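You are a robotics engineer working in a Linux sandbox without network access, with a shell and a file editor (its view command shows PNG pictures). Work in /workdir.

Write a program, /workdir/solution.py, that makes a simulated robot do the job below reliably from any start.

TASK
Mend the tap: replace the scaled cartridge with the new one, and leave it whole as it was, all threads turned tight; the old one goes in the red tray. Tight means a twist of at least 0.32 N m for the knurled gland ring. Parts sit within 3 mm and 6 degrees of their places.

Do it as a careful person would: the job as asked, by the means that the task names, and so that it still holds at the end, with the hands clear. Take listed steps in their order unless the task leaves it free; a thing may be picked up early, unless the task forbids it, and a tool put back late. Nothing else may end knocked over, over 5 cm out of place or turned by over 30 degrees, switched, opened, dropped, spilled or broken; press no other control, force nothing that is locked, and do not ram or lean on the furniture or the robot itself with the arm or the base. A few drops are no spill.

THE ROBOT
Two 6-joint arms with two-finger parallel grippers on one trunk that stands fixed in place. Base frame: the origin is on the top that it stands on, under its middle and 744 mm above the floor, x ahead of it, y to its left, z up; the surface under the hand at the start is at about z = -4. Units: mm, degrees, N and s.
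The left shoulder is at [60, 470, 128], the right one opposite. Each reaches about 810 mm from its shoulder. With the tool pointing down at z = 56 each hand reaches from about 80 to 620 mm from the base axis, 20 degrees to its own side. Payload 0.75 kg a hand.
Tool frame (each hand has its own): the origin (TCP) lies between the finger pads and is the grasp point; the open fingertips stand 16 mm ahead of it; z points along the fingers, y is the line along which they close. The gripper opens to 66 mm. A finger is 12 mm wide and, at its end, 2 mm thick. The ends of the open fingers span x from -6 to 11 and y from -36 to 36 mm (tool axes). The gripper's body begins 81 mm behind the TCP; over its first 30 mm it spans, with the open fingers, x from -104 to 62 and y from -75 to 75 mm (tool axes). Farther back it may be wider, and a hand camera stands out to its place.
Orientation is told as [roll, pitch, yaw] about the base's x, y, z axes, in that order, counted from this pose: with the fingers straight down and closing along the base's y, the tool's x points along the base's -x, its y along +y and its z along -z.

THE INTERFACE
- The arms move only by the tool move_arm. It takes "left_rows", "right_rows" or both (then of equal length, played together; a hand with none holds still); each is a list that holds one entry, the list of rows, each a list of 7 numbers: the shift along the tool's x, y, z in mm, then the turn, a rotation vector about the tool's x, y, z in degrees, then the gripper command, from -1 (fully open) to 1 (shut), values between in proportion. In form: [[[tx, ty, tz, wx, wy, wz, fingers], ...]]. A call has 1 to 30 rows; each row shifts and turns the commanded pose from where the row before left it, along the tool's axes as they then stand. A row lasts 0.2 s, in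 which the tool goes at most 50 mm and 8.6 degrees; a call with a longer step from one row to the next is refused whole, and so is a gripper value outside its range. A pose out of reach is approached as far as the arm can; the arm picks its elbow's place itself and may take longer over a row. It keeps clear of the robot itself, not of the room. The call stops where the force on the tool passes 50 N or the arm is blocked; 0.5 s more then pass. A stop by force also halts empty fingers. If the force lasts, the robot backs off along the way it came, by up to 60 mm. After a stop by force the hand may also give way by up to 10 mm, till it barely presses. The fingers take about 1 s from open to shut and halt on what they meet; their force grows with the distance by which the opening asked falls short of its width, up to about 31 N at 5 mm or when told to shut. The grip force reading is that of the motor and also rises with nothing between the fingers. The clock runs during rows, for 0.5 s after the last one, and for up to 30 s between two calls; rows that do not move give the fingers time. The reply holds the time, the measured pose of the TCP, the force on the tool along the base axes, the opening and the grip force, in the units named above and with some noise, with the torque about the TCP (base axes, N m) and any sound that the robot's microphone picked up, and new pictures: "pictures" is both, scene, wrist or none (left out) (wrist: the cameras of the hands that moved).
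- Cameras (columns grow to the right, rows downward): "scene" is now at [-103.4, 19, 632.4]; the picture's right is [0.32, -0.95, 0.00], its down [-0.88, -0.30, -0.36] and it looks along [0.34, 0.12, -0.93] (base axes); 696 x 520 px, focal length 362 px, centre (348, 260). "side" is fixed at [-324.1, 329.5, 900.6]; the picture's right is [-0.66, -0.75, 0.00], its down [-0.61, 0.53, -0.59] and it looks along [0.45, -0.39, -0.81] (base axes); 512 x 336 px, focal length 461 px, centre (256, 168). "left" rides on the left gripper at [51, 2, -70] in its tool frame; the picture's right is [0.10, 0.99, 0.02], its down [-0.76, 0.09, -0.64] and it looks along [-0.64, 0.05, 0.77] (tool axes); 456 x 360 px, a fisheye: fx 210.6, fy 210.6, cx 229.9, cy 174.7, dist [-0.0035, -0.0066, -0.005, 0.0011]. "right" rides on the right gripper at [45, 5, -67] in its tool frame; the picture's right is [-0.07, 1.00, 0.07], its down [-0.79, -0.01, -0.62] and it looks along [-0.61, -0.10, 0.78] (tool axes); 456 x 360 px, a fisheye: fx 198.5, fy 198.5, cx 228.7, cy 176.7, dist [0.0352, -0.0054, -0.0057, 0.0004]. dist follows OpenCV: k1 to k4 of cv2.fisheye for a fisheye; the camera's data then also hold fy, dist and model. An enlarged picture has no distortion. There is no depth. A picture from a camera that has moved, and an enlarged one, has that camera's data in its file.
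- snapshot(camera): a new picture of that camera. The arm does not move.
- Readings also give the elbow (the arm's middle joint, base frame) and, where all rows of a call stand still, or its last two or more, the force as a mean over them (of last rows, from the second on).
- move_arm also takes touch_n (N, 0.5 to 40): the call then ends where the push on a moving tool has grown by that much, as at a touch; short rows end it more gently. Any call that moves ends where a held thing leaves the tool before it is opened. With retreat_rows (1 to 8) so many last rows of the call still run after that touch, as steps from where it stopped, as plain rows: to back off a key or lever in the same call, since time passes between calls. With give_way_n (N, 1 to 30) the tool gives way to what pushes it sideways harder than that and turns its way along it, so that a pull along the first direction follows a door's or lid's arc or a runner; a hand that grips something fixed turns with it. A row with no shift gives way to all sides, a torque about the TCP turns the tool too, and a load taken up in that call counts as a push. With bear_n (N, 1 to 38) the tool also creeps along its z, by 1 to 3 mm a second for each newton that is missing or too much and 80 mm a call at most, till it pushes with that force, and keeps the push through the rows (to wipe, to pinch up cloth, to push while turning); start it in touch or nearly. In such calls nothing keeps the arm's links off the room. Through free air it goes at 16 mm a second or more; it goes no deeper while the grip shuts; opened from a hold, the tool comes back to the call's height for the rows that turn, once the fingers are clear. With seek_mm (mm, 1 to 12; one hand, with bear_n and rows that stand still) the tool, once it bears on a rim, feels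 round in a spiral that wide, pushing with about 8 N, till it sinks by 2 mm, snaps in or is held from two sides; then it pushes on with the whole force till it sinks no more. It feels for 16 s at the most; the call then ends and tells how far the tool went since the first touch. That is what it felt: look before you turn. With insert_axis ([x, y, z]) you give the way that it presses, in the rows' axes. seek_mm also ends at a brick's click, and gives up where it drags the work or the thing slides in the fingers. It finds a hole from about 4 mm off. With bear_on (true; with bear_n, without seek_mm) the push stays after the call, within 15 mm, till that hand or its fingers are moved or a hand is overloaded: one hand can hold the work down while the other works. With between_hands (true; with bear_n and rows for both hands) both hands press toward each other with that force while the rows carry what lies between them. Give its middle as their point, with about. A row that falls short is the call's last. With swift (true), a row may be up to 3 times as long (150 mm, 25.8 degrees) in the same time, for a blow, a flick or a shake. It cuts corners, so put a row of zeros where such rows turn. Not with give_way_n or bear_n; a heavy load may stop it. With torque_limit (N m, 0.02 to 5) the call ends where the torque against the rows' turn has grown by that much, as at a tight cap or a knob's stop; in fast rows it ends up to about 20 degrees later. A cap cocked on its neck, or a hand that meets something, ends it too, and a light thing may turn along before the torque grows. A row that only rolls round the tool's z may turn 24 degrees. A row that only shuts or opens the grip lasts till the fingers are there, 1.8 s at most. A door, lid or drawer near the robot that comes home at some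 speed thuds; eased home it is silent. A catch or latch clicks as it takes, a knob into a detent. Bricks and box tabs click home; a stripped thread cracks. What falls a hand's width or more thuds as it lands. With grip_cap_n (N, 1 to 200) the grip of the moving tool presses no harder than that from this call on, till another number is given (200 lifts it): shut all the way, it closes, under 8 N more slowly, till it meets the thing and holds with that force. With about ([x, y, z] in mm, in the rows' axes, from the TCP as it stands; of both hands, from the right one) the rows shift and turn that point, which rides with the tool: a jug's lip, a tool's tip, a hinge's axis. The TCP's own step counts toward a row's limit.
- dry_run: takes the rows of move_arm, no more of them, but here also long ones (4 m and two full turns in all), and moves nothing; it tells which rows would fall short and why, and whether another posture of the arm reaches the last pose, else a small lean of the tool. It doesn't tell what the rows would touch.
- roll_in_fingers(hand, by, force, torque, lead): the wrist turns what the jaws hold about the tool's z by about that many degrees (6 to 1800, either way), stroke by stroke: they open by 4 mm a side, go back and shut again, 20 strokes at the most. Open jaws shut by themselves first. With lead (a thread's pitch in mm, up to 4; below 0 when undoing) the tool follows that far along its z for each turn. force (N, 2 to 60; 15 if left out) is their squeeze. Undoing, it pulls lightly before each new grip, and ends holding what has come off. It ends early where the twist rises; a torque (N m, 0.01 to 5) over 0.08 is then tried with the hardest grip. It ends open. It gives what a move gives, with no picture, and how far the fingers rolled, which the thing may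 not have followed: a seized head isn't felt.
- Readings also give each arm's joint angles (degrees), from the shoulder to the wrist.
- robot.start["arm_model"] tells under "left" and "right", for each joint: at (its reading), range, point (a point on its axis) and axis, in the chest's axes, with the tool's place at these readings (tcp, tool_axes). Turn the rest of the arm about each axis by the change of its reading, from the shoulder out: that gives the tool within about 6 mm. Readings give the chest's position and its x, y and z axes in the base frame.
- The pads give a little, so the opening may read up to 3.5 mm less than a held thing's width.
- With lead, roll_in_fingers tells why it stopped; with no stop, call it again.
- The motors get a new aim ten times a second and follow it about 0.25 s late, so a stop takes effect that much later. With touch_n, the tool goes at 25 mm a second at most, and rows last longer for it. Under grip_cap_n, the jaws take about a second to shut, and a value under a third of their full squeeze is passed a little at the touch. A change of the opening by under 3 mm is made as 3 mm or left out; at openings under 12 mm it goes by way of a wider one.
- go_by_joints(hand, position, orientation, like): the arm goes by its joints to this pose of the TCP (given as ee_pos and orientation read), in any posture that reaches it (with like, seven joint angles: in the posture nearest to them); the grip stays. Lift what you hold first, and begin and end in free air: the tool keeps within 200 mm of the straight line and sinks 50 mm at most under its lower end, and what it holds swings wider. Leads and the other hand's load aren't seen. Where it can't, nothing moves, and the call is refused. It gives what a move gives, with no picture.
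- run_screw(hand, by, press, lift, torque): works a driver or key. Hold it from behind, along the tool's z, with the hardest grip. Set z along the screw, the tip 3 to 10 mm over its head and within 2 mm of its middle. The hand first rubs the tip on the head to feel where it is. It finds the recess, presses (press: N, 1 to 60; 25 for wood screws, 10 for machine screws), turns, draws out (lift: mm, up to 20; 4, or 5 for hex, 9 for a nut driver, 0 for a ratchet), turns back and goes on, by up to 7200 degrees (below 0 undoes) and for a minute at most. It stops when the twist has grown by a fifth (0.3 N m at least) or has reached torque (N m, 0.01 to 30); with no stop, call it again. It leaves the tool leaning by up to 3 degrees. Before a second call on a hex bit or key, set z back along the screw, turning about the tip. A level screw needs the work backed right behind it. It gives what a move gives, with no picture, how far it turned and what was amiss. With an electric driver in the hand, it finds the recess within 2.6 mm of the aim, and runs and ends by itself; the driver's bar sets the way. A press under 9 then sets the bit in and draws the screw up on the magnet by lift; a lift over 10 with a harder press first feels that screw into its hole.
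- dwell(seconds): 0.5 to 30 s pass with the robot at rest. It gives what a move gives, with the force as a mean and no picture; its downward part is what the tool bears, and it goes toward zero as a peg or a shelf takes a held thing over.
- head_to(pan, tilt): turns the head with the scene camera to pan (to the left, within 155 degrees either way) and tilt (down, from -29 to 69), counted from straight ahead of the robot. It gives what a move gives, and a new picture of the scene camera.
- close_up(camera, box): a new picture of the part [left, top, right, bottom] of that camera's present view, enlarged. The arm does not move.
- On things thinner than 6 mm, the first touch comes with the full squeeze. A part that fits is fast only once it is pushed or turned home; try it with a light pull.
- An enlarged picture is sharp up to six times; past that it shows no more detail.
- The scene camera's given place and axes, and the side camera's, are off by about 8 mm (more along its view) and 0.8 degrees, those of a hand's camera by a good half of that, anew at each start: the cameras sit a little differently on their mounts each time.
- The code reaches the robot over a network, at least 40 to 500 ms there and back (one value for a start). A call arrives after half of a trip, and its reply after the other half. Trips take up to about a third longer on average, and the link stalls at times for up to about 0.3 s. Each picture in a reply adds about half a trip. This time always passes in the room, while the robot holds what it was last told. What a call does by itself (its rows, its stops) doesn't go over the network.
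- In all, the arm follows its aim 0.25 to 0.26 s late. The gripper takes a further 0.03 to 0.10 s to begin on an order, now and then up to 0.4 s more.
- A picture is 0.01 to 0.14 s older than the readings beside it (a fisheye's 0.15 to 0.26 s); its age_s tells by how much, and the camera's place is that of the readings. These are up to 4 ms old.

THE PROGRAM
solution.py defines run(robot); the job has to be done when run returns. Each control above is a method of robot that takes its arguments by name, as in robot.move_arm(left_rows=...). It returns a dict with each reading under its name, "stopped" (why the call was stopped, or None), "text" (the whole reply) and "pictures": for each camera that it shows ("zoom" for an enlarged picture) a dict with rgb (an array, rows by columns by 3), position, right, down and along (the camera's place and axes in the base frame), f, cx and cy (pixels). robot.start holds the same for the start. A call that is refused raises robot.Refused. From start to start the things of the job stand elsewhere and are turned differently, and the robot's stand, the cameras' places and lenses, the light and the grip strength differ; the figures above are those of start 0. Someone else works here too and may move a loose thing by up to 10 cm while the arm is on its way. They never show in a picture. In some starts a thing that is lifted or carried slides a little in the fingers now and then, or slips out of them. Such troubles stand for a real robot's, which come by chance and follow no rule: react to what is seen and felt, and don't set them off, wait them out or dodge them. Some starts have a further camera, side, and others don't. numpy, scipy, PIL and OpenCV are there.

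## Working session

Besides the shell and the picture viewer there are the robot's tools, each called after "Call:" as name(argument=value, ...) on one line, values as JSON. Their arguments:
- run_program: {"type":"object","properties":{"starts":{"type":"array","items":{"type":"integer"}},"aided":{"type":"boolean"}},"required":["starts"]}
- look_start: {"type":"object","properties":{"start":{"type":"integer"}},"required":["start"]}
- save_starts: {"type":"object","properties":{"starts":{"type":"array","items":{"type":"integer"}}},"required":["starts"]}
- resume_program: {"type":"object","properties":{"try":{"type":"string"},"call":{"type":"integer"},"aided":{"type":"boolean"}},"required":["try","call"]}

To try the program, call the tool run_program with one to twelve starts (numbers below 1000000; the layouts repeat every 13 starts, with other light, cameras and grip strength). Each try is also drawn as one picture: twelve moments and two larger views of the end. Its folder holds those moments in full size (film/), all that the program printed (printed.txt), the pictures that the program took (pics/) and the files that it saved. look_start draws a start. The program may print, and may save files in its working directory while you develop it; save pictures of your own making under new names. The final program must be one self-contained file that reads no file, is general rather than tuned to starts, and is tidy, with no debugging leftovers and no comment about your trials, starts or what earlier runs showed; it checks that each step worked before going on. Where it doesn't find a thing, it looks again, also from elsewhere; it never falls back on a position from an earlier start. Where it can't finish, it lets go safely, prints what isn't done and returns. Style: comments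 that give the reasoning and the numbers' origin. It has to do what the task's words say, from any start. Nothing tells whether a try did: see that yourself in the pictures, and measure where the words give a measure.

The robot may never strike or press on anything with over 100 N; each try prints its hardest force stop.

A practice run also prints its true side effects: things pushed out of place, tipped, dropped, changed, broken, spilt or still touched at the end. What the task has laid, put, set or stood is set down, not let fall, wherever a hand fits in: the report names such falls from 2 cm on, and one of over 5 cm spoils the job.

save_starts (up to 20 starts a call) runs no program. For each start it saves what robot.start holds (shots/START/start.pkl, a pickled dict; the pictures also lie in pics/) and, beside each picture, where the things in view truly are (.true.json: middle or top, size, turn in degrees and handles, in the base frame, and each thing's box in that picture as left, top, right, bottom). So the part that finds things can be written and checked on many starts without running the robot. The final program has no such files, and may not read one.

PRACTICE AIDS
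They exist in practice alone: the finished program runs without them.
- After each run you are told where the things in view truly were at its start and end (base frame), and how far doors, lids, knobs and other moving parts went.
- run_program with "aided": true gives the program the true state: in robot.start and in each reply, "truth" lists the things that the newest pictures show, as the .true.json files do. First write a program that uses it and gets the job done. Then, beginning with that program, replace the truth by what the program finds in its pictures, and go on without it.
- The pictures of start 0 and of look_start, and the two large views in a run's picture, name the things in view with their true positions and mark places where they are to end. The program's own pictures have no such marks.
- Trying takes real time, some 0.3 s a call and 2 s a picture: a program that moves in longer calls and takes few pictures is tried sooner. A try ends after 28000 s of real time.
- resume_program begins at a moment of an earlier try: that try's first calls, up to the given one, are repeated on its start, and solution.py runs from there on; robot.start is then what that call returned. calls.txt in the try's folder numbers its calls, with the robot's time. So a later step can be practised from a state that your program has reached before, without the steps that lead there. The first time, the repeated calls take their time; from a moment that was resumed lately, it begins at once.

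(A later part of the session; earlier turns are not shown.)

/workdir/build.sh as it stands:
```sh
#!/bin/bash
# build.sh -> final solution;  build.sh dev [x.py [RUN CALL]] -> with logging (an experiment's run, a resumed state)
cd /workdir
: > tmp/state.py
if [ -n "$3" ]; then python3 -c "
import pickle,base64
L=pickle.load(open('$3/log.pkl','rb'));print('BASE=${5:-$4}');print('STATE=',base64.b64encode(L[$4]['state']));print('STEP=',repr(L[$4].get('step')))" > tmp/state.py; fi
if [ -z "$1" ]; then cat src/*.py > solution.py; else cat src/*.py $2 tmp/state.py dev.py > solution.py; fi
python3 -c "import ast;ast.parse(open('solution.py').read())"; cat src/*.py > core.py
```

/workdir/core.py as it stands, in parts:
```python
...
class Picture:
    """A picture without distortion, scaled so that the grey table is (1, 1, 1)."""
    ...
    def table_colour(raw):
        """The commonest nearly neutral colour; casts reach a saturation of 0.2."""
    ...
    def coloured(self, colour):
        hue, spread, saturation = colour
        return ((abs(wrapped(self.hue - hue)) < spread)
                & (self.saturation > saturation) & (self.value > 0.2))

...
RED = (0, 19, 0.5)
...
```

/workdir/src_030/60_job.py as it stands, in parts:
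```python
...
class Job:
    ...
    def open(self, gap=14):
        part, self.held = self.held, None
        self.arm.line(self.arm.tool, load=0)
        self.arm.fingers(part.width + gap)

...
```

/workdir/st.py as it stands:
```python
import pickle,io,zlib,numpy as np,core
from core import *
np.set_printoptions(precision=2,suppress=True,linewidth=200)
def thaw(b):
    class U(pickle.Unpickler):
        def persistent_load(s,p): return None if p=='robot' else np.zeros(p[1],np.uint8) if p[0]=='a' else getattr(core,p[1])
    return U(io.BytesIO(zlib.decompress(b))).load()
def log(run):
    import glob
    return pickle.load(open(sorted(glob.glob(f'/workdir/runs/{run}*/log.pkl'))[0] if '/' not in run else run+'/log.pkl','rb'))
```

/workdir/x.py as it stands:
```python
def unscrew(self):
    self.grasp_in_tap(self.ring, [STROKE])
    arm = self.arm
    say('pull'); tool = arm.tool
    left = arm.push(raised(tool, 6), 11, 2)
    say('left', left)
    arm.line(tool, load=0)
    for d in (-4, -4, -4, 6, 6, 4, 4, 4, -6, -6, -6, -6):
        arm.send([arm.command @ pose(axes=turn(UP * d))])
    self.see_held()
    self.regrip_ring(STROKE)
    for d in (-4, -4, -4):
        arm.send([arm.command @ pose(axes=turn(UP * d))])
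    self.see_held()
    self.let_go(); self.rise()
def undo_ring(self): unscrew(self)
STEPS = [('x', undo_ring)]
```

View /workdir/runs/065_start402702/film.png

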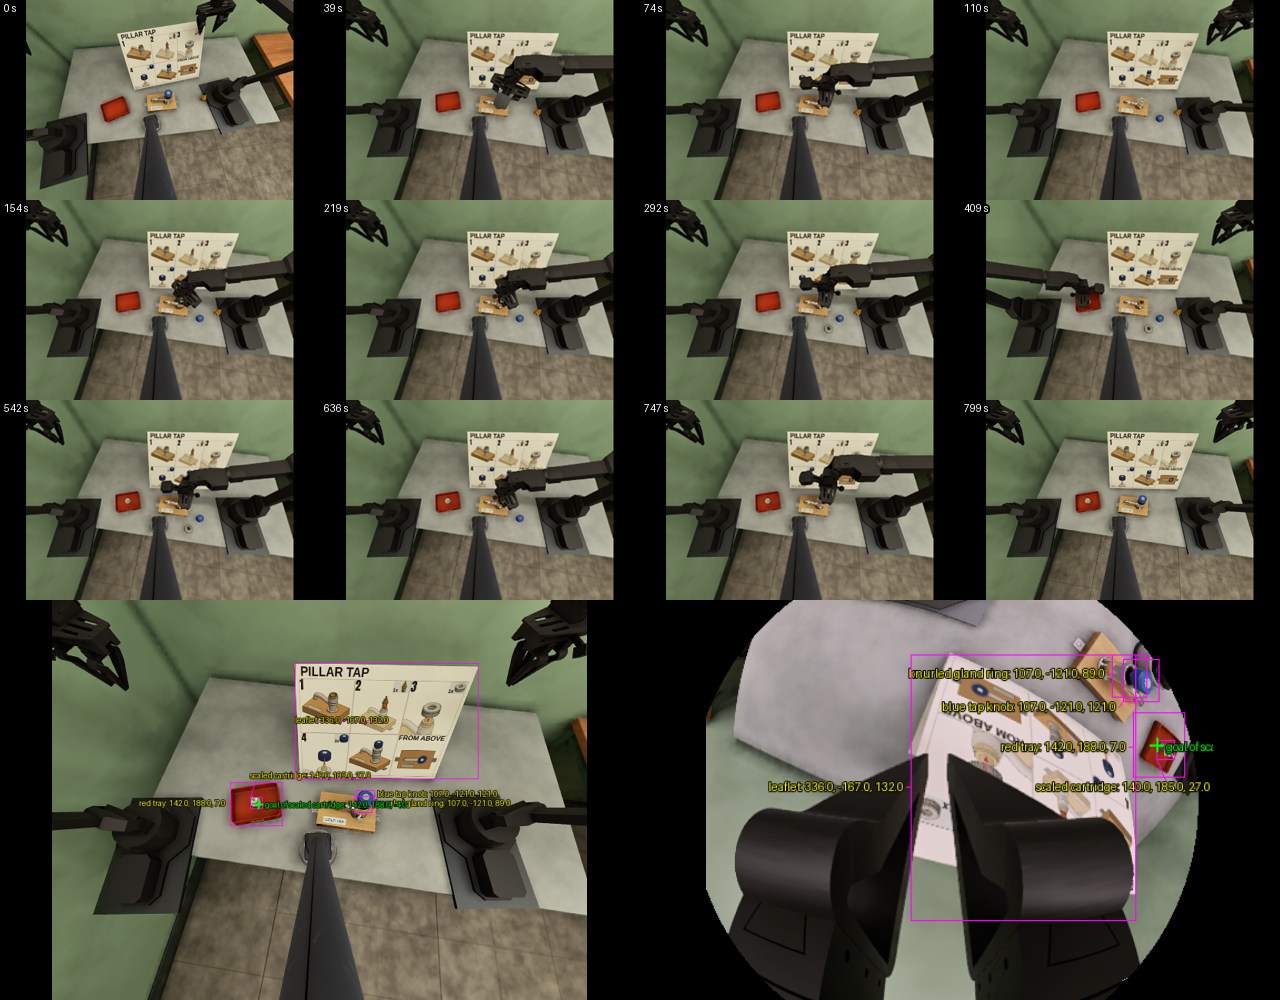

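Call:
run_program(starts=[402713,511208,523947,608132,654321,700019,733580,781246,820775,868403,905162,977734])

```text
start 402713: the program ran to its end; ended at 521 s after 310 calls; force stops 0; side effects: cw cartridge old was dropped, not set down; picture: runs/066_start402713/film.png
truly, at the start (base frame, mm): new cartridge middle [127.0, -345.0, 32.0], turned -115.0 degrees; knurled gland ring middle [128.0, -122.0, 100.0], turned -2.0 degrees; blue tap knob middle [128.0, -122.0, 132.0], turned -93.0 degrees; scaled cartridge middle [128.0, -122.0, 102.0], turned -93.0 degrees; red tray top [128.0, 156.0, 3.0], turned -61.0 degrees; leaflet middle [401.0, -256.0, 136.0], turned -109.0 degrees
truly, at the end (base frame, mm): new cartridge middle [127.0, -345.0, 32.0], turned -115.0 degrees; knurled gland ring middle [1.0, -173.0, 8.0], turned -68.0 degrees; blue tap knob middle [70.0, -255.0, 12.0], turned -48.0 degrees; scaled cartridge middle [125.0, -242.0, 15.0], turned -107.0 degrees; red tray top [128.0, 156.0, 3.0], turned -61.0 degrees; leaflet middle [401.0, -256.0, 136.0], turned -109.0 degrees; red tray middle [128.0, 156.0, 14.0], turned -61.0 degrees
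Trouble: stopped in row 9 (right hand): the held thing left the tool; the commanded pose is now the measured one
Trouble: the right hand has landed on something
Trouble: the right hand has landed on something
Trouble: the right hand has landed on something
Trouble: the right hand has landed on something
Trouble: the right hand has landed on something
Trouble: the right hand has landed on something
Trouble: the right hand has landed on something
Not done: put the old cartridge in the red tray; fit the new cartridge; screw the gland ring tight; press the knob on; leave the old cartridge in the red tray

start 511208: the program ran to its end; ended at 1060 s after 598 calls; force stops 0; side effects: none; picture: runs/066_start511208/film.png
truly, at the start (base frame, mm): new cartridge middle [63.0, -52.0, 26.0], turned -111.0 degrees; knurled gland ring middle [93.0, 119.0, 92.0], turned -154.0 degrees; blue tap knob middle [93.0, 119.0, 122.0], turned -105.0 degrees; red tray top [248.0, 371.0, -1.0], turned -137.0 degrees; red tray middle [248.0, 371.0, 11.0], turned -137.0 degrees
truly, at the end (base frame, mm): new cartridge middle [93.0, 119.0, 94.0], turned -26.0 degrees; knurled gland ring middle [-83.0, 43.0, 3.0], turned 14.0 degrees; blue tap knob middle [-16.0, 188.0, 7.0], turned -125.0 degrees; scaled cartridge middle [244.0, 371.0, 30.0], turned 70.0 degrees; red tray top [248.0, 371.0, -1.0], turned -137.0 degrees; red tray middle [248.0, 371.0, 11.0], turned -137.0 degrees; leaflet middle [283.0, -86.0, 122.0], turned -87.0 degrees
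Trouble: the gland ring is not where it was
Trouble: the fingers missed the gland ring
Trouble: the fingers missed the gland ring
Trouble: the fingers missed the gland ring
Trouble: the fingers missed the gland ring
Trouble: the fingers missed the gland ring
Trouble: the fingers missed the gland ring
Trouble: the fingers missed the gland ring
Not done: screw the gland ring tight; press the knob on; leave the old cartridge in the red tray

start 523947: the program ran to its end; ended at 695 s after 494 calls; force stops 0; side effects: none; picture: runs/066_start523947/film.png
truly, at the start (base frame, mm): new cartridge middle [141.0, -292.0, 24.0], turned -99.0 degrees; knurled gland ring middle [119.0, -126.0, 89.0], turned 15.0 degrees; blue tap knob middle [119.0, -126.0, 119.0], turned -90.0 degrees; red tray top [80.0, 201.0, -3.0], turned -50.0 degrees; leaflet middle [379.0, -126.0, 123.0], turned -105.0 degrees
truly, at the end (base frame, mm): new cartridge middle [118.0, -126.0, 91.0], turned -95.0 degrees; knurled gland ring middle [119.0, -126.0, 88.0], turned 0.0 degrees; blue tap knob middle [119.0, -126.0, 119.0], turned -89.0 degrees; scaled cartridge middle [78.0, 202.0, 28.0], turned 50.0 degrees; red tray top [80.0, 200.0, -3.0], turned -50.0 degrees; leaflet middle [379.0, -126.0, 123.0], turned -105.0 degrees; red tray middle [80.0, 200.0, 9.0], turned -50.0 degrees
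The tap is mended.

start 608132: the program ran to its end; ended at 771 s after 480 calls; force stops 0; side effects: none; picture: runs/066_start608132/film.png
truly, at the start (base frame, mm): new cartridge middle [36.0, -243.0, 24.0], turned -102.0 degrees; knurled gland ring middle [121.0, -21.0, 90.0], turned -5.0 degrees; blue tap knob middle [121.0, -21.0, 122.0], turned -99.0 degrees; scaled cartridge middle [121.0, -21.0, 93.0], turned -99.0 degrees; red tray top [176.0, 265.0, -4.0], turned -109.0 degrees; leaflet middle [328.0, -225.0, 120.0], turned -85.0 degrees; red tray middle [176.0, 265.0, 7.0], turned -109.0 degrees
truly, at the end (base frame, mm): new cartridge middle [122.0, -21.0, 93.0], turned -112.0 degrees; knurled gland ring middle [121.0, -21.0, 90.0], turned -149.0 degrees; blue tap knob middle [121.0, -21.0, 122.0], turned -97.0 degrees; scaled cartridge middle [173.0, 263.0, 28.0], turned 64.0 degrees; red tray top [176.0, 265.0, -4.0], turned -109.0 degrees; leaflet middle [328.0, -225.0, 120.0], turned -85.0 degrees; red tray middle [176.0, 265.0, 7.0], turned -109.0 degrees
The tap is mended.

start 654321: the program ran to its end; ended at 742 s after 446 calls; force stops 0; side effects: none; picture: runs/066_start654321/film.png
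truly, at the start (base frame, mm): new cartridge middle [36.0, -243.0, 24.0], turned -102.0 degrees; knurled gland ring middle [121.0, -21.0, 90.0], turned -5.0 degrees; blue tap knob middle [121.0, -21.0, 122.0], turned -99.0 degrees; scaled cartridge middle [121.0, -21.0, 93.0], turned -99.0 degrees; red tray top [176.0, 265.0, -4.0], turned -109.0 degrees; leaflet middle [328.0, -225.0, 120.0], turned -85.0 degrees; red tray middle [176.0, 265.0, 7.0], turned -109.0 degrees
truly, at the end (base frame, mm): new cartridge middle [122.0, -21.0, 93.0], turned -116.0 degrees; knurled gland ring middle [121.0, -21.0, 90.0], turned -165.0 degrees; blue tap knob middle [121.0, -21.0, 122.0], turned -98.0 degrees; scaled cartridge middle [175.0, 261.0, 28.0], turned 54.0 degrees; red tray top [176.0, 265.0, -4.0], turned -109.0 degrees; leaflet middle [328.0, -225.0, 120.0], turned -85.0 degrees; red tray middle [176.0, 265.0, 7.0], turned -109.0 degrees
The tap is mended.

start 700019: the program ran to its end; ended at 800 s after 494 calls; force stops 0; side effects: none; picture: runs/066_start700019/film.png
truly, at the start (base frame, mm): new cartridge middle [141.0, -292.0, 24.0], turned -99.0 degrees; knurled gland ring middle [119.0, -126.0, 89.0], turned 15.0 degrees; blue tap knob middle [119.0, -126.0, 119.0], turned -90.0 degrees; red tray top [80.0, 201.0, -3.0], turned -50.0 degrees; leaflet middle [379.0, -126.0, 123.0], turned -105.0 degrees
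truly, at the end (base frame, mm): new cartridge middle [118.0, -126.0, 91.0], turned -96.0 degrees; knurled gland ring middle [119.0, -126.0, 88.0], turned -20.0 degrees; blue tap knob middle [119.0, -126.0, 119.0], turned -89.0 degrees; scaled cartridge middle [80.0, 200.0, 28.0], turned 51.0 degrees; red tray top [80.0, 200.0, -3.0], turned -50.0 degrees; leaflet middle [379.0, -126.0, 123.0], turned -105.0 degrees; red tray middle [80.0, 200.0, 9.0], turned -50.0 degrees
The tap is mended.

start 733580: the program ran to its end; ended at 876 s after 596 calls; force stops 0; side effects: none; picture: runs/066_start733580/film.png
truly, at the start (base frame, mm): new cartridge middle [49.0, -226.0, 31.0], turned -108.0 degrees; knurled gland ring middle [119.0, -40.0, 99.0], turned -63.0 degrees; blue tap knob middle [119.0, -40.0, 130.0], turned -97.0 degrees; scaled cartridge middle [119.0, -40.0, 101.0], turned -97.0 degrees; red tray top [81.0, 187.0, 4.0], turned -81.0 degrees; leaflet middle [324.0, -73.0, 126.0], turned -104.0 degrees; red tray middle [81.0, 187.0, 15.0], turned -81.0 degrees
truly, at the end (base frame, mm): new cartridge middle [118.0, -40.0, 100.0], turned -41.0 degrees; knurled gland ring middle [119.0, -40.0, 98.0], turned -144.0 degrees; blue tap knob middle [119.0, -40.0, 130.0], turned -97.0 degrees; scaled cartridge middle [78.0, 186.0, 35.0], turned 101.0 degrees; red tray top [81.0, 187.0, 4.0], turned -81.0 degrees; leaflet middle [324.0, -73.0, 126.0], turned -104.0 degrees; red tray middle [81.0, 187.0, 15.0], turned -81.0 degrees
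Trouble: stopped in row 12 (right hand): the held thing left the tool; the commanded pose is now the measured one
The tap is mended.

start 781246: the program ran to its end; ended at 711 s after 497 calls; force stops 0; side effects: cw cartridge old was dropped, not set down; picture: runs/066_start781246/film.png
truly, at the start (base frame, mm): new cartridge middle [177.0, -262.0, 30.0], turned -100.0 degrees; knurled gland ring middle [139.0, -121.0, 100.0], turned -27.0 degrees; blue tap knob middle [139.0, -121.0, 131.0], turned -88.0 degrees; red tray top [58.0, 172.0, 2.0], turned -86.0 degrees; leaflet middle [359.0, -267.0, 131.0], turned -89.0 degrees
truly, at the end (base frame, mm): new cartridge middle [140.0, -121.0, 101.0], turned 154.0 degrees; knurled gland ring middle [139.0, -121.0, 98.0], turned 18.0 degrees; blue tap knob middle [139.0, -121.0, 131.0], turned -87.0 degrees; scaled cartridge middle [28.0, 182.0, 17.0], turned 56.0 degrees; red tray top [58.0, 172.0, 2.0], turned -86.0 degrees; leaflet middle [359.0, -267.0, 131.0], turned -89.0 degrees
Trouble: the place for the old cartridge has changed
Trouble: the place for the old cartridge has changed
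Trouble: the place for the old cartridge has changed
Trouble: stopped in row 17 (left hand): the held thing left the tool; the commanded pose is now the measured one
The tap is mended.

start 820775: the program ran to its end; ended at 928 s after 597 calls; force stops 0; side effects: none; picture: runs/066_start820775/film.png
truly, at the start (base frame, mm): new cartridge middle [145.0, -345.0, 28.0], turned -105.0 degrees; knurled gland ring middle [130.0, -104.0, 96.0], turned -88.0 degrees; blue tap knob middle [130.0, -104.0, 129.0], turned -88.0 degrees; red tray top [188.0, 110.0, -1.0], turned -100.0 degrees; leaflet middle [363.0, -194.0, 123.0], turned -70.0 degrees
truly, at the end (base frame, mm): new cartridge middle [130.0, -105.0, 99.0], turned -99.0 degrees; knurled gland ring middle [130.0, -104.0, 96.0], turned -47.0 degrees; blue tap knob middle [130.0, -104.0, 129.0], turned -83.0 degrees; scaled cartridge middle [185.0, 109.0, 32.0], turned 55.0 degrees; red tray top [188.0, 110.0, -1.0], turned -100.0 degrees; leaflet middle [363.0, -194.0, 123.0], turned -70.0 degrees; red tray middle [188.0, 110.0, 10.0], turned -100.0 degrees
Trouble: the new cartridge does not find its way in
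Trouble: the new cartridge does not find its way in
Trouble: the new cartridge does not find its way in
Trouble: the new cartridge does not find its way in
Trouble: the new cartridge does not find its way in
The tap is mended.

start 868403: the program ran to its end; ended at 698 s after 474 calls; force stops 0; side effects: none; picture: runs/066_start868403/film.png
truly, at the start (base frame, mm): new cartridge middle [49.0, -226.0, 31.0], turned -108.0 degrees; knurled gland ring middle [119.0, -40.0, 99.0], turned -63.0 degrees; blue tap knob middle [119.0, -40.0, 130.0], turned -97.0 degrees; red tray top [80.0, 187.0, 4.0], turned -81.0 degrees; leaflet middle [324.0, -73.0, 126.0], turned -104.0 degrees
truly, at the end (base frame, mm): new cartridge middle [118.0, -39.0, 100.0], turned -119.0 degrees; knurled gland ring middle [119.0, -40.0, 98.0], turned -144.0 degrees; blue tap knob middle [119.0, -40.0, 130.0], turned -97.0 degrees; scaled cartridge middle [79.0, 188.0, 35.0], turned 89.0 degrees; red tray top [80.0, 187.0, 4.0], turned -81.0 degrees; leaflet middle [324.0, -73.0, 126.0], turned -104.0 degrees; red tray middle [80.0, 187.0, 15.0], turned -81.0 degrees
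The tap is mended.

start 905162: the program ran to its end; ended at 693 s after 485 calls; force stops 0; side effects: none; picture: runs/066_start905162/film.png
truly, at the start (base frame, mm): new cartridge middle [177.0, -262.0, 30.0], turned -100.0 degrees; knurled gland ring middle [139.0, -121.0, 100.0], turned -27.0 degrees; blue tap knob middle [139.0, -121.0, 131.0], turned -88.0 degrees; red tray top [58.0, 172.0, 2.0], turned -86.0 degrees; leaflet middle [359.0, -267.0, 131.0], turned -89.0 degrees
truly, at the end (base frame, mm): new cartridge middle [140.0, -121.0, 101.0], turned 67.0 degrees; knurled gland ring middle [139.0, -121.0, 98.0], turned 7.0 degrees; blue tap knob middle [139.0, -121.0, 131.0], turned -88.0 degrees; scaled cartridge middle [47.0, 168.0, 34.0], turned 55.0 degrees; red tray top [58.0, 172.0, 2.0], turned -86.0 degrees; leaflet middle [359.0, -267.0, 131.0], turned -89.0 degrees
The tap is mended.

start 977734: the program ran to its end; ended at 676 s after 472 calls; force stops 0; side effects: none; picture: runs/066_start977734/film.png
truly, at the start (base frame, mm): new cartridge middle [5.0, -339.0, 23.0], turned -99.0 degrees; knurled gland ring middle [114.0, -108.0, 90.0], turned -91.0 degrees; blue tap knob middle [114.0, -108.0, 122.0], turned -91.0 degrees; red tray top [110.0, 204.0, -5.0], turned -86.0 degrees; leaflet middle [342.0, -169.0, 121.0], turned -84.0 degrees
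truly, at the end (base frame, mm): new cartridge middle [114.0, -108.0, 93.0], turned -130.0 degrees; knurled gland ring middle [114.0, -108.0, 90.0], turned -125.0 degrees; blue tap knob middle [114.0, -108.0, 122.0], turned -81.0 degrees; scaled cartridge middle [110.0, 200.0, 27.0], turned 67.0 degrees; red tray top [110.0, 204.0, -5.0], turned -86.0 degrees; leaflet middle [342.0, -169.0, 121.0], turned -84.0 degrees; red tray middle [110.0, 204.0, 6.0], turned -86.0 degrees
The tap is mended.
```

```bash
cd /workdir; for r in 402713 511208 781246 820775; do echo $r; ls runs/066_start$r/pics | grep png | sed 's/_zoom.png//; s/.png//' | tr '\n' ' '; echo; done; cat pics.py | head -30; cat mont.py
```

```text
402713
000_left 000_right 000_scene 000_side 008_scene 009 010 014 017 022 026 030 034 038 043 044 064 067 070 087 094 095 103 111 120 134 160 165 167 184_scene 188 226_scene 227 228 234 236 244_scene 245 246 252 254 262_scene 263 264 270 272 280_scene 281 282 288 290 298_scene 299 300 306 308 316_scene 317 318 324 326 336_scene 337 338 344 346 
511208
000_left 000_right 000_scene 000_side 008_scene 009 010 014 018 022 026 030 034 038 043 044 067 071 074 092 099 100 109 118 133 147 157 186 189 192 207_scene 211 252 257 259 272_scene 273 274 275 276 286 289 297 300 305 306 308 348 349 350 351 352 353 354 357 358 365 367 371 372 373 374 375 376 378 381 382 383 384 389 390 391 392 393 394 396 403 404 415 416 417 418 419 422 423 424 430 431 432 433 434 435 436 443 444 455 456 457 458 459 460 463 464 465 471 472 473 474 475 476 477 484 485 497 498 499 500 501 504 505 511 512 513 514 515 516 517 524 525 536 537 538 539 540 541 544 545 550 551 552 553 554 555 556 564 565 575 576 577 578 579 582 583 584 586 591 592 593 594 595 596 597 604 605 618 619 620 621 622 625 626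 631 632 633 634 635 636 637 645 646 
781246
000_left 000_right 000_scene 000_side 008_scene 009 010 014 017 021 025 029 033 037 042 043 063 067 069 089 096 097 104 114 127 141 154 183 188 190 208_scene 212 254 258 274 276 280 283 287 291_scene 294 297_scene 300 303_scene 310_scene 311 312 313 314 320 322 325 328 333 334 336 371 372 379 381 384 387 393 394 396 419 429 437 444 452 460 475 481 482 488 490 493 496 501 502 504 544_scene 
820775
000_left 000_right 000_scene 000_side 008_scene 009 010 014 017 022 026 030 034 038 043 044 065 069 071 089 095 096 104 113 122 135 147 174 179 181 198_scene 202 249 253 270 272 275 278 282 284 296_scene 297 298 304 306 309 312 317 318 320 340 341 343 364 365 367 387 388 390 411 412 414 432 433 435 496 497 504 506 509 512 517 518 520 544 553 559 567 573 587 594 595 601 603 606 609 613 614 616 651_scene 
import sys,pickle,cv2
from mont import mont
L=pickle.load(open(sys.argv[1]+'/log.pkl','rb'))
ims=[];lab=[]
for a in sys.argv[4:]:
    rg=range(int(a.split('-')[0]),int(a.split('-')[-1])+1)
    for i in rg:
        if i<len(L):
            for c,p in L[i]['r']['pictures'].items():
                im=p['rgb'].copy()
                D=L[i].get('draw',[])
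                for px,sh in sorted(D,key=lambda d:d[1])[-1:] if len(D)>2 else D:
                    for x,y in px:
                        if abs(x)+abs(y)<5000: cv2.circle(im,(int(x*8),int(y*8)),8,(0,255,0) if sh>.6 else (255,0,0),-1,cv2.LINE_AA,3)
                if c=='zoom' and im.shape[1]==696: im=im[32:488,120:576]
                ims.append(im);lab.append(f"{i} {L[i]['k'].get('camera',c)}")
mont(ims,'tmp/a.png',int(sys.argv[2]),float(sys.argv[3]),lab)
import sys
from PIL import Image, ImageDraw
def mont(files,out,cols=3,scale=1.0,labels=None):
    ims=[Image.open(f).convert('RGB') if isinstance(f,str) else Image.fromarray(f) for f in files]
    w=int(max(i.width for i in ims)*scale);h=int(max(i.height for i in ims)*scale)
    rows=(len(ims)+cols-1)//cols
    M=Image.new('RGB',(w*cols,h*rows))
    d=ImageDraw.Draw(M)
    for k,i in enumerate(ims):
        i=i.resize((int(i.width*scale),int(i.height*scale)),Image.LANCZOS)
        M.paste(i,(k%cols*w,k//cols*h))
        lab=labels[k] if labels else (files[k] if isinstance(files[k],str) else str(k))
        d.text((k%cols*w+3,k//cols*h+3),str(lab)[-50:],fill=(255,255,0))
    M.save(out)
if __name__=='__main__':
    mont(sys.argv[4:],sys.argv[1],int(sys.argv[2]),float(sys.argv[3]))
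```

View /workdir/runs/066_start402713/film.png

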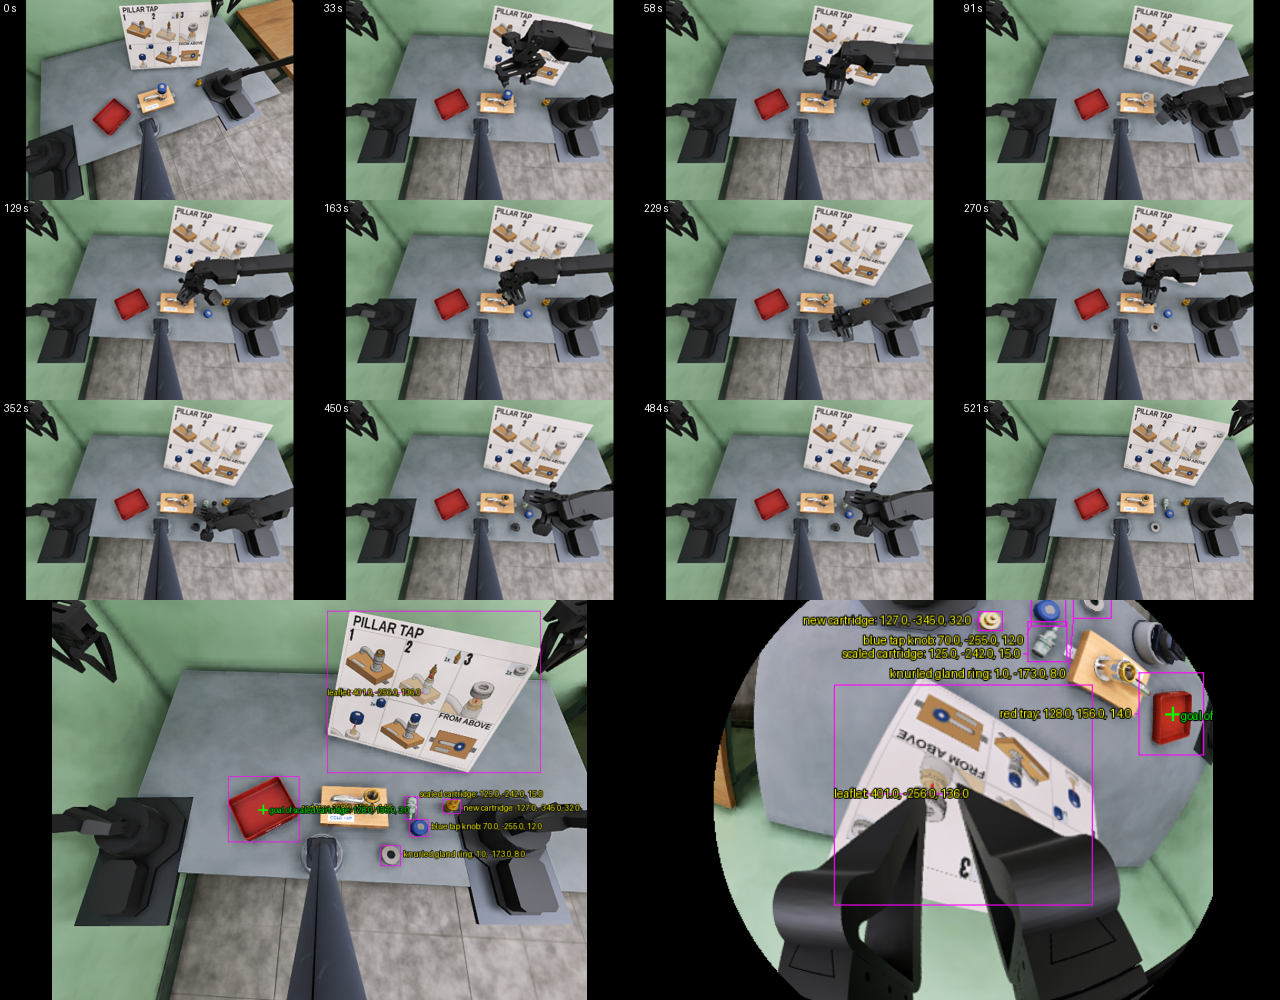

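```bash
cd /workdir && rm -f tmp/a.png tmp/b.png; f(){ r=$1; shift; for n in "$@"; do ls runs/066_start$r/pics/${n}_*.png; done; }; python3 mont.py tmp/a.png 5 0.42 $(f 402713 228 234 236 254 346) $(f 781246 287 294 300 291 310) $(f 820775 306 309 312 317 318 320 343 367 414 435); python3 mont.py tmp/b.png 6 0.36 $(f 511208 348 349 350 351 352 353 354 357 358 365 367 371 372 373 374 375 376 378 381 382 383 384 389 390)
```

```text
(no output)
```

View /workdir/tmp/a.png

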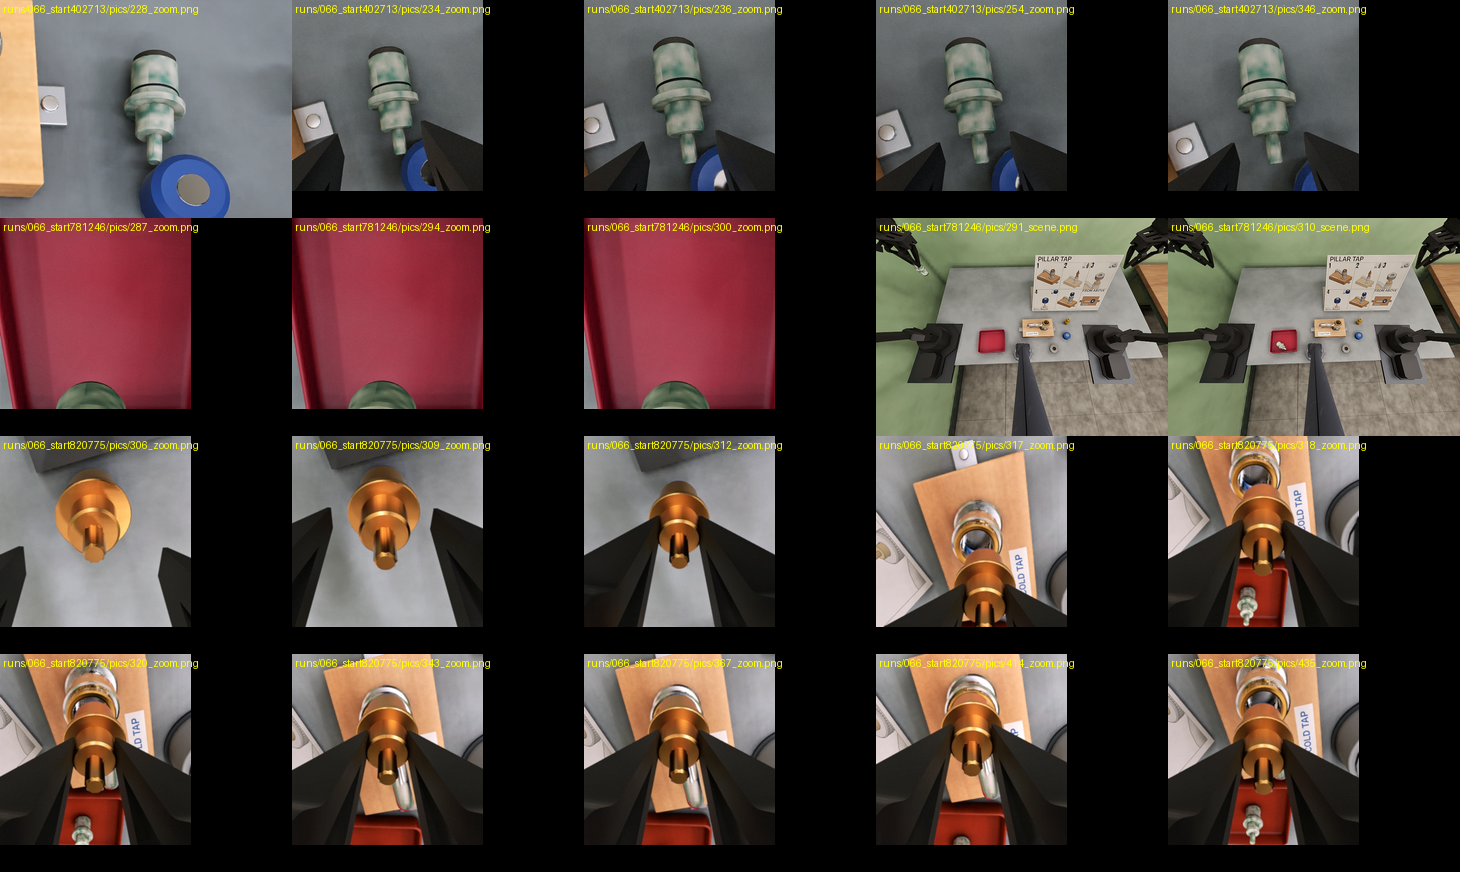

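View /workdir/tmp/b.png

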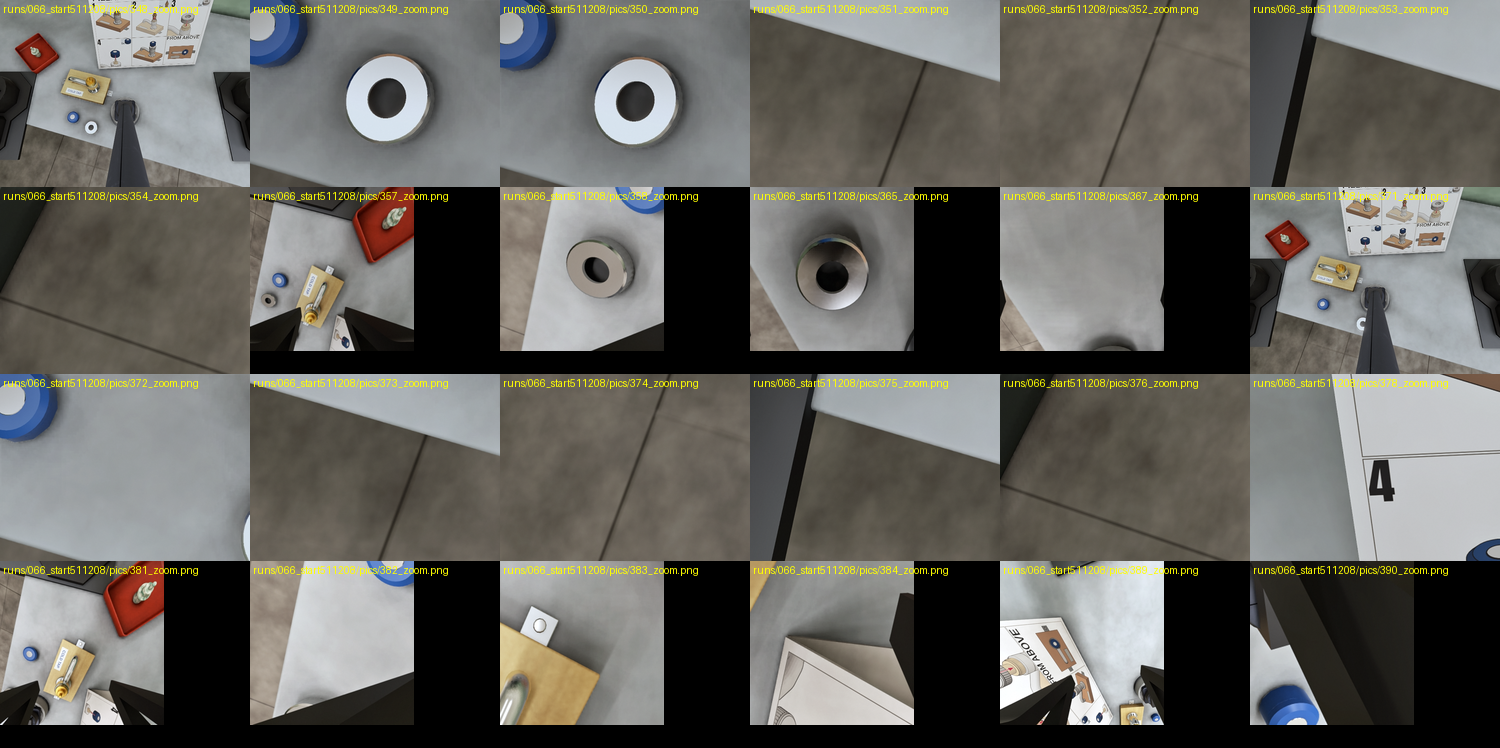

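```bash
cd /workdir && grep -n "^RED\|^BLUE\|RED =\|BRASS =\|VERDIGRIS =" -B2 src/*.py | head -20; python3 - <<'EOF'
from st import *
import json,glob
from PIL import Image
for f in ['runs/066_start781246/pics/287_zoom.','runs/066_start781246/pics/291_scene.']:
    d=json.load(open(f+'json')); d['rgb']=np.array(Image.open(f+'png').convert('RGB')); p=Picture(d,np.eye(4))
    y,x=(200,250) if 'zoom' in f else (293,275)
    print(Picture.table_colour(np.float32(d['rgb'])), d['rgb'][y,x], p.hue[y,x],p.saturation[y,x],p.value[y,x], p.coloured(RED).mean())
EOF
./build.sh dev
```

```text
src/30_tapfit.py-14-# Hue, its spread and least saturation, after balancing on the table's grey.
src/30_tapfit.py-15-WOOD = (38, 24, 0.14)
src/30_tapfit.py:16:BLUE = (218, 35, 0.4)
src/30_tapfit.py:17:BRASS = (42, 25, 0.4)
src/30_tapfit.py:18:VERDIGRIS = (120, 55, 0.06)
src/30_tapfit.py:19:RED = (0, 19, 0.5)
[ 88.44 103.2   80.24] [163  56  72] 343.71497 0.7049716 1.8432919 0.7921764389042782
[149.64 142.04 131.36] [188  53  66] 351.19983 0.7038124 1.25404 0.0090986958443855
```

Call:
run_program(starts=[402713,511208,781246,820775], aided=true)

```text
start 402713: the program ran to its end; ended at 694 s after 464 calls; force stops 0; side effects: none; picture: runs/067_start402713/film.png
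truly, at the start (base frame, mm): new cartridge middle [127.0, -345.0, 32.0], turned -115.0 degrees; knurled gland ring middle [128.0, -122.0, 100.0], turned -2.0 degrees; blue tap knob middle [128.0, -122.0, 132.0], turned -93.0 degrees; scaled cartridge middle [128.0, -122.0, 102.0], turned -93.0 degrees; red tray top [128.0, 156.0, 3.0], turned -61.0 degrees; leaflet middle [401.0, -256.0, 136.0], turned -109.0 degrees
truly, at the end (base frame, mm): new cartridge middle [128.0, -122.0, 102.0], turned -97.0 degrees; knurled gland ring middle [128.0, -122.0, 100.0], turned -90.0 degrees; blue tap knob middle [128.0, -122.0, 132.0], turned -85.0 degrees; scaled cartridge middle [124.0, 152.0, 36.0], turned 74.0 degrees; red tray top [128.0, 155.0, 3.0], turned -61.0 degrees; leaflet middle [401.0, -256.0, 136.0], turned -109.0 degrees; red tray middle [128.0, 155.0, 14.0], turned -61.0 degrees
The tap is mended.

start 511208: the program ran to its end; ended at 752 s after 445 calls; force stops 0; side effects: none; picture: runs/067_start511208/film.png
truly, at the start (base frame, mm): new cartridge middle [63.0, -52.0, 26.0], turned -111.0 degrees; knurled gland ring middle [93.0, 119.0, 92.0], turned -154.0 degrees; blue tap knob middle [93.0, 119.0, 122.0], turned -105.0 degrees; red tray top [248.0, 371.0, -1.0], turned -137.0 degrees; red tray middle [248.0, 371.0, 11.0], turned -137.0 degrees
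truly, at the end (base frame, mm): new cartridge middle [93.0, 119.0, 93.0], turned -15.0 degrees; knurled gland ring middle [93.0, 119.0, 90.0], turned -102.0 degrees; blue tap knob middle [93.0, 119.0, 122.0], turned -104.0 degrees; scaled cartridge middle [247.0, 369.0, 30.0], turned 70.0 degrees; red tray top [248.0, 371.0, -1.0], turned -137.0 degrees; red tray middle [248.0, 371.0, 11.0], turned -137.0 degrees; leaflet middle [283.0, -86.0, 122.0], turned -87.0 degrees
The tap is mended.

start 781246: the program ran to its end; ended at 721 s after 504 calls; force stops 0; side effects: none; picture: runs/067_start781246/film.png
truly, at the start (base frame, mm): new cartridge middle [177.0, -262.0, 30.0], turned -100.0 degrees; knurled gland ring middle [139.0, -121.0, 100.0], turned -27.0 degrees; blue tap knob middle [139.0, -121.0, 131.0], turned -88.0 degrees; red tray top [58.0, 172.0, 2.0], turned -86.0 degrees; leaflet middle [359.0, -267.0, 131.0], turned -89.0 degrees
truly, at the end (base frame, mm): new cartridge middle [140.0, -122.0, 101.0], turned 64.0 degrees; knurled gland ring middle [139.0, -121.0, 98.0], turned 11.0 degrees; blue tap knob middle [139.0, -121.0, 131.0], turned -86.0 degrees; scaled cartridge middle [52.0, 167.0, 17.0], turned -160.0 degrees; red tray top [58.0, 172.0, 2.0], turned -86.0 degrees; leaflet middle [366.0, -269.0, 131.0], turned -90.0 degrees
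214 bin_old Trouble: stopped in row 8 (right hand): the held thing left the tool; the commanded pose is now the measured one
237 bin_old Trouble: the old cartridge is not where it was
The tap is mended.

start 820775: the program ran to its end; ended at 817 s after 507 calls; force stops 0; side effects: none; picture: runs/067_start820775/film.png
truly, at the start (base frame, mm): new cartridge middle [145.0, -345.0, 28.0], turned -105.0 degrees; knurled gland ring middle [130.0, -104.0, 96.0], turned -88.0 degrees; blue tap knob middle [130.0, -104.0, 129.0], turned -88.0 degrees; red tray top [188.0, 110.0, -1.0], turned -100.0 degrees; leaflet middle [363.0, -194.0, 123.0], turned -70.0 degrees
truly, at the end (base frame, mm): new cartridge middle [131.0, -105.0, 99.0], turned -101.0 degrees; knurled gland ring middle [130.0, -104.0, 96.0], turned -55.0 degrees; blue tap knob middle [130.0, -104.0, 129.0], turned -86.0 degrees; scaled cartridge middle [186.0, 111.0, 32.0], turned 56.0 degrees; red tray top [188.0, 110.0, -1.0], turned -100.0 degrees; leaflet middle [363.0, -194.0, 123.0], turned -70.0 degrees; red tray middle [188.0, 110.0, 10.0], turned -100.0 degrees
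The tap is mended.
```

```bash
cd /workdir && cp final_065.py solution.py; grep -h "FEEL\|survey" runs/067_*/out.txt | cut -c1-220; grep "SEE loose" runs/067_start511208/out.txt | tr -s ' ' | cut -c1-170
```

```text
[276] FEEL the new cartridge 20.25 12
[448] FEEL the knob 1.57 15
[464] survey [ 133.42 -121.68    1.04] 102.38 [-0.61  0.06 10.08  0.29 -0.28 -0.03] [ 1.7   0.96  2.23 -0.23  0.03  0.15] [-0.33  0.34  0.27  1.2  -1.37  3.47] [ 1.33  1.08 -3.3  -0.18  0.24  0.05] [-0.32 -0.15 -0.09 -0.
[262] FEEL the new cartridge 19.14 14
[438] FEEL the knob 1.33 7
[445] survey [ 97.15 116.89  -4.02] 97.81 [-1.49  1.93 11.52  0.04 -0.32  0.22] [ 1.7   2.27  2.23 -0.14  0.05  0.02] [ 0.79 -0.87  0.19 -3.23 -1.84 -0.35] [-4.48  4.05  0.62 -0.33  0.11  0.19] [-0.14 -0.35  0.61 -1.3  -
[334] FEEL the new cartridge 18.99 17
[488] FEEL the knob 2.38 13
[504] survey [ 141.56 -124.79    2.13] 101.95 [-4.18 -2.76  7.2  -0.66  0.37 -0.92] [ 4.36 -4.79 -0.76 -0.35  0.15  0.03] [ 1.38 -0.76 -0.14 -5.22 -1.75 -0.63] [-0.76  1.12  8.57  0.17  0.07 -0.  ] [-0.39 -0.62  0.91 -0.
[319] FEEL the new cartridge 20.59 14
[493] FEEL the knob 1.82 14
[507] survey [ 132.2  -107.4    -0.76] 103.28 [-2.7   0.98  4.66  0.68 -0.33 -0.28] [-2.19  0.86 -2.2  -0.31  0.05  0.  ] [ 0.11 -0.39  0.25 -1.73 -1.3  -0.81] [-1.85  2.18  3.41  0.31  0.04  0.01] [ 0.06 -0.83  0.54  0.
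[225] SEE loose new share 0.0 moved [12.17 -6.25 0.12] [ 0.07 -0.04] centre [ 70.2 106.8 52. ] tilt 0.1 ([63.0, -52.0, 26.0], 0)
[226] SEE loose new share 0.65 moved [-1.7 0.33 0.36] [-0.07 0.09] centre [ 66. -53.6 27.3] tilt 0.1 ([63.0, -52.0, 26.0], 0)
[232] SEE loose new share 0.72 moved [-2.63 0.99 0.03] [0.17 0. ] centre [ 68.6 -54.5 27. ] tilt 0.2 ([63.0, -52.0, 26.0], 0)
[234] SEE loose new share 0.74 moved [ 0.39 -0.03 0.56] [ 0.08 -0.19] centre [ 68.3 -54.4 27.5] tilt 0.2 ([63.0, -52.0, 26.0], 0)
[237] SEE loose new share 0.76 moved [-0.18 -0.04 -0.09] [ 0.26 -0.16] centre [ 68.6 -54.2 26.9] tilt 0.3 ([63.0, -52.0, 26.0], 0)
[288] SEE loose ring share 0.39 moved [-1.28 -1.33 -2.13] [-0.43 0.24] centre [-51.3 110.7 2.3] tilt 0.5 ([-56.0, 112.0, 3.0], 0)
[289] SEE loose ring share 0.39 moved [-2.26 -1.26 -1.66] [-0.44 0.31] centre [-51.3 110.7 2.3] tilt 0.5 ([-56.0, 112.0, 3.0], 0)
[290] SEE loose ring share 0.42 moved [ 0.19 -6.48 -13.05] [-0.23 -2.61] centre [-74.8 233.4 18.6] tilt 87.4 ([-56.0, 112.0, 3.0], 0)
[291] SEE loose ring share 0.04 moved [-13.49 -5.41 0.05] [ 0.01 -0.01] centre [-173.7 230.3 4. ] tilt 0.0 ([-56.0, 112.0, 3.0], 0)
[292] SEE loose ring share 0.37 moved [ 0.23 2.89 -9.83] [-0.23 -2.6 ] centre [-57.7 298.2 18.5] tilt 87.4 ([-56.0, 112.0, 3.0], 0)
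[293] SEE loose ring share 0.05 moved [-8.57 14.6 0.02] [ 0. -0.04] centre [-207.2 402.9 4. ] tilt 0.0 ([-56.0, 112.0, 3.0], 0)
[297] SEE loose ring share 0.76 moved [-2.08 -0.03 1.33] [-0.27 0.24] centre [-52. 112. 5.8] tilt 0.4 ([-56.0, 112.0, 3.0], 0)
[303] SEE loose ring share 0.75 moved [-1.38 1.08 -1.14] [-0.2 -0.16] centre [-50.3 112.1 3.3] tilt 0.3 ([-56.0, 112.0, 3.0], 0)
[305] SEE loose ring share 0.83 moved [ 0.15 0.39 -1.93] [-0.47 -0.11] centre [-50.1 111.7 2.5] tilt 0.5 ([-56.0, 112.0, 3.0], 0)
[308] SEE loose ring share 0.86 moved [-0.42 0.16 -1.84] [-0.18 -0.13] centre [-49.7 111.9 2.6] tilt 0.2 ([-56.0, 112.0, 3.0], 0)
[401] SEE loose knob share 0.74 moved [-2.92 -1.75 0.81] [-0.1 -0.27] centre [-15. 176.3 9.5] tilt 0.3 ([-19.0, 178.0, 7.0], 0)
[407] SEE loose knob share 0.84 moved [-1.22 0.67 -0.47] [-0.03 0.02] centre [-14. 177.3 8.2] tilt 0.0 ([-19.0, 178.0, 7.0], 0)
[409] SEE loose knob share 0.8 moved [-0.15 0.61 -1.03] [0.13 0.09] centre [-13.4 177.3 7.6] tilt 0.2 ([-19.0, 178.0, 7.0], 0)
[417] SEE loose knob share 0.89 moved [ 0.23 0.55 -1.19] [0.24 0.05] centre [-13. 176.9 7.5] tilt 0.2 ([-19.0, 178.0, 7.0], 0)
```

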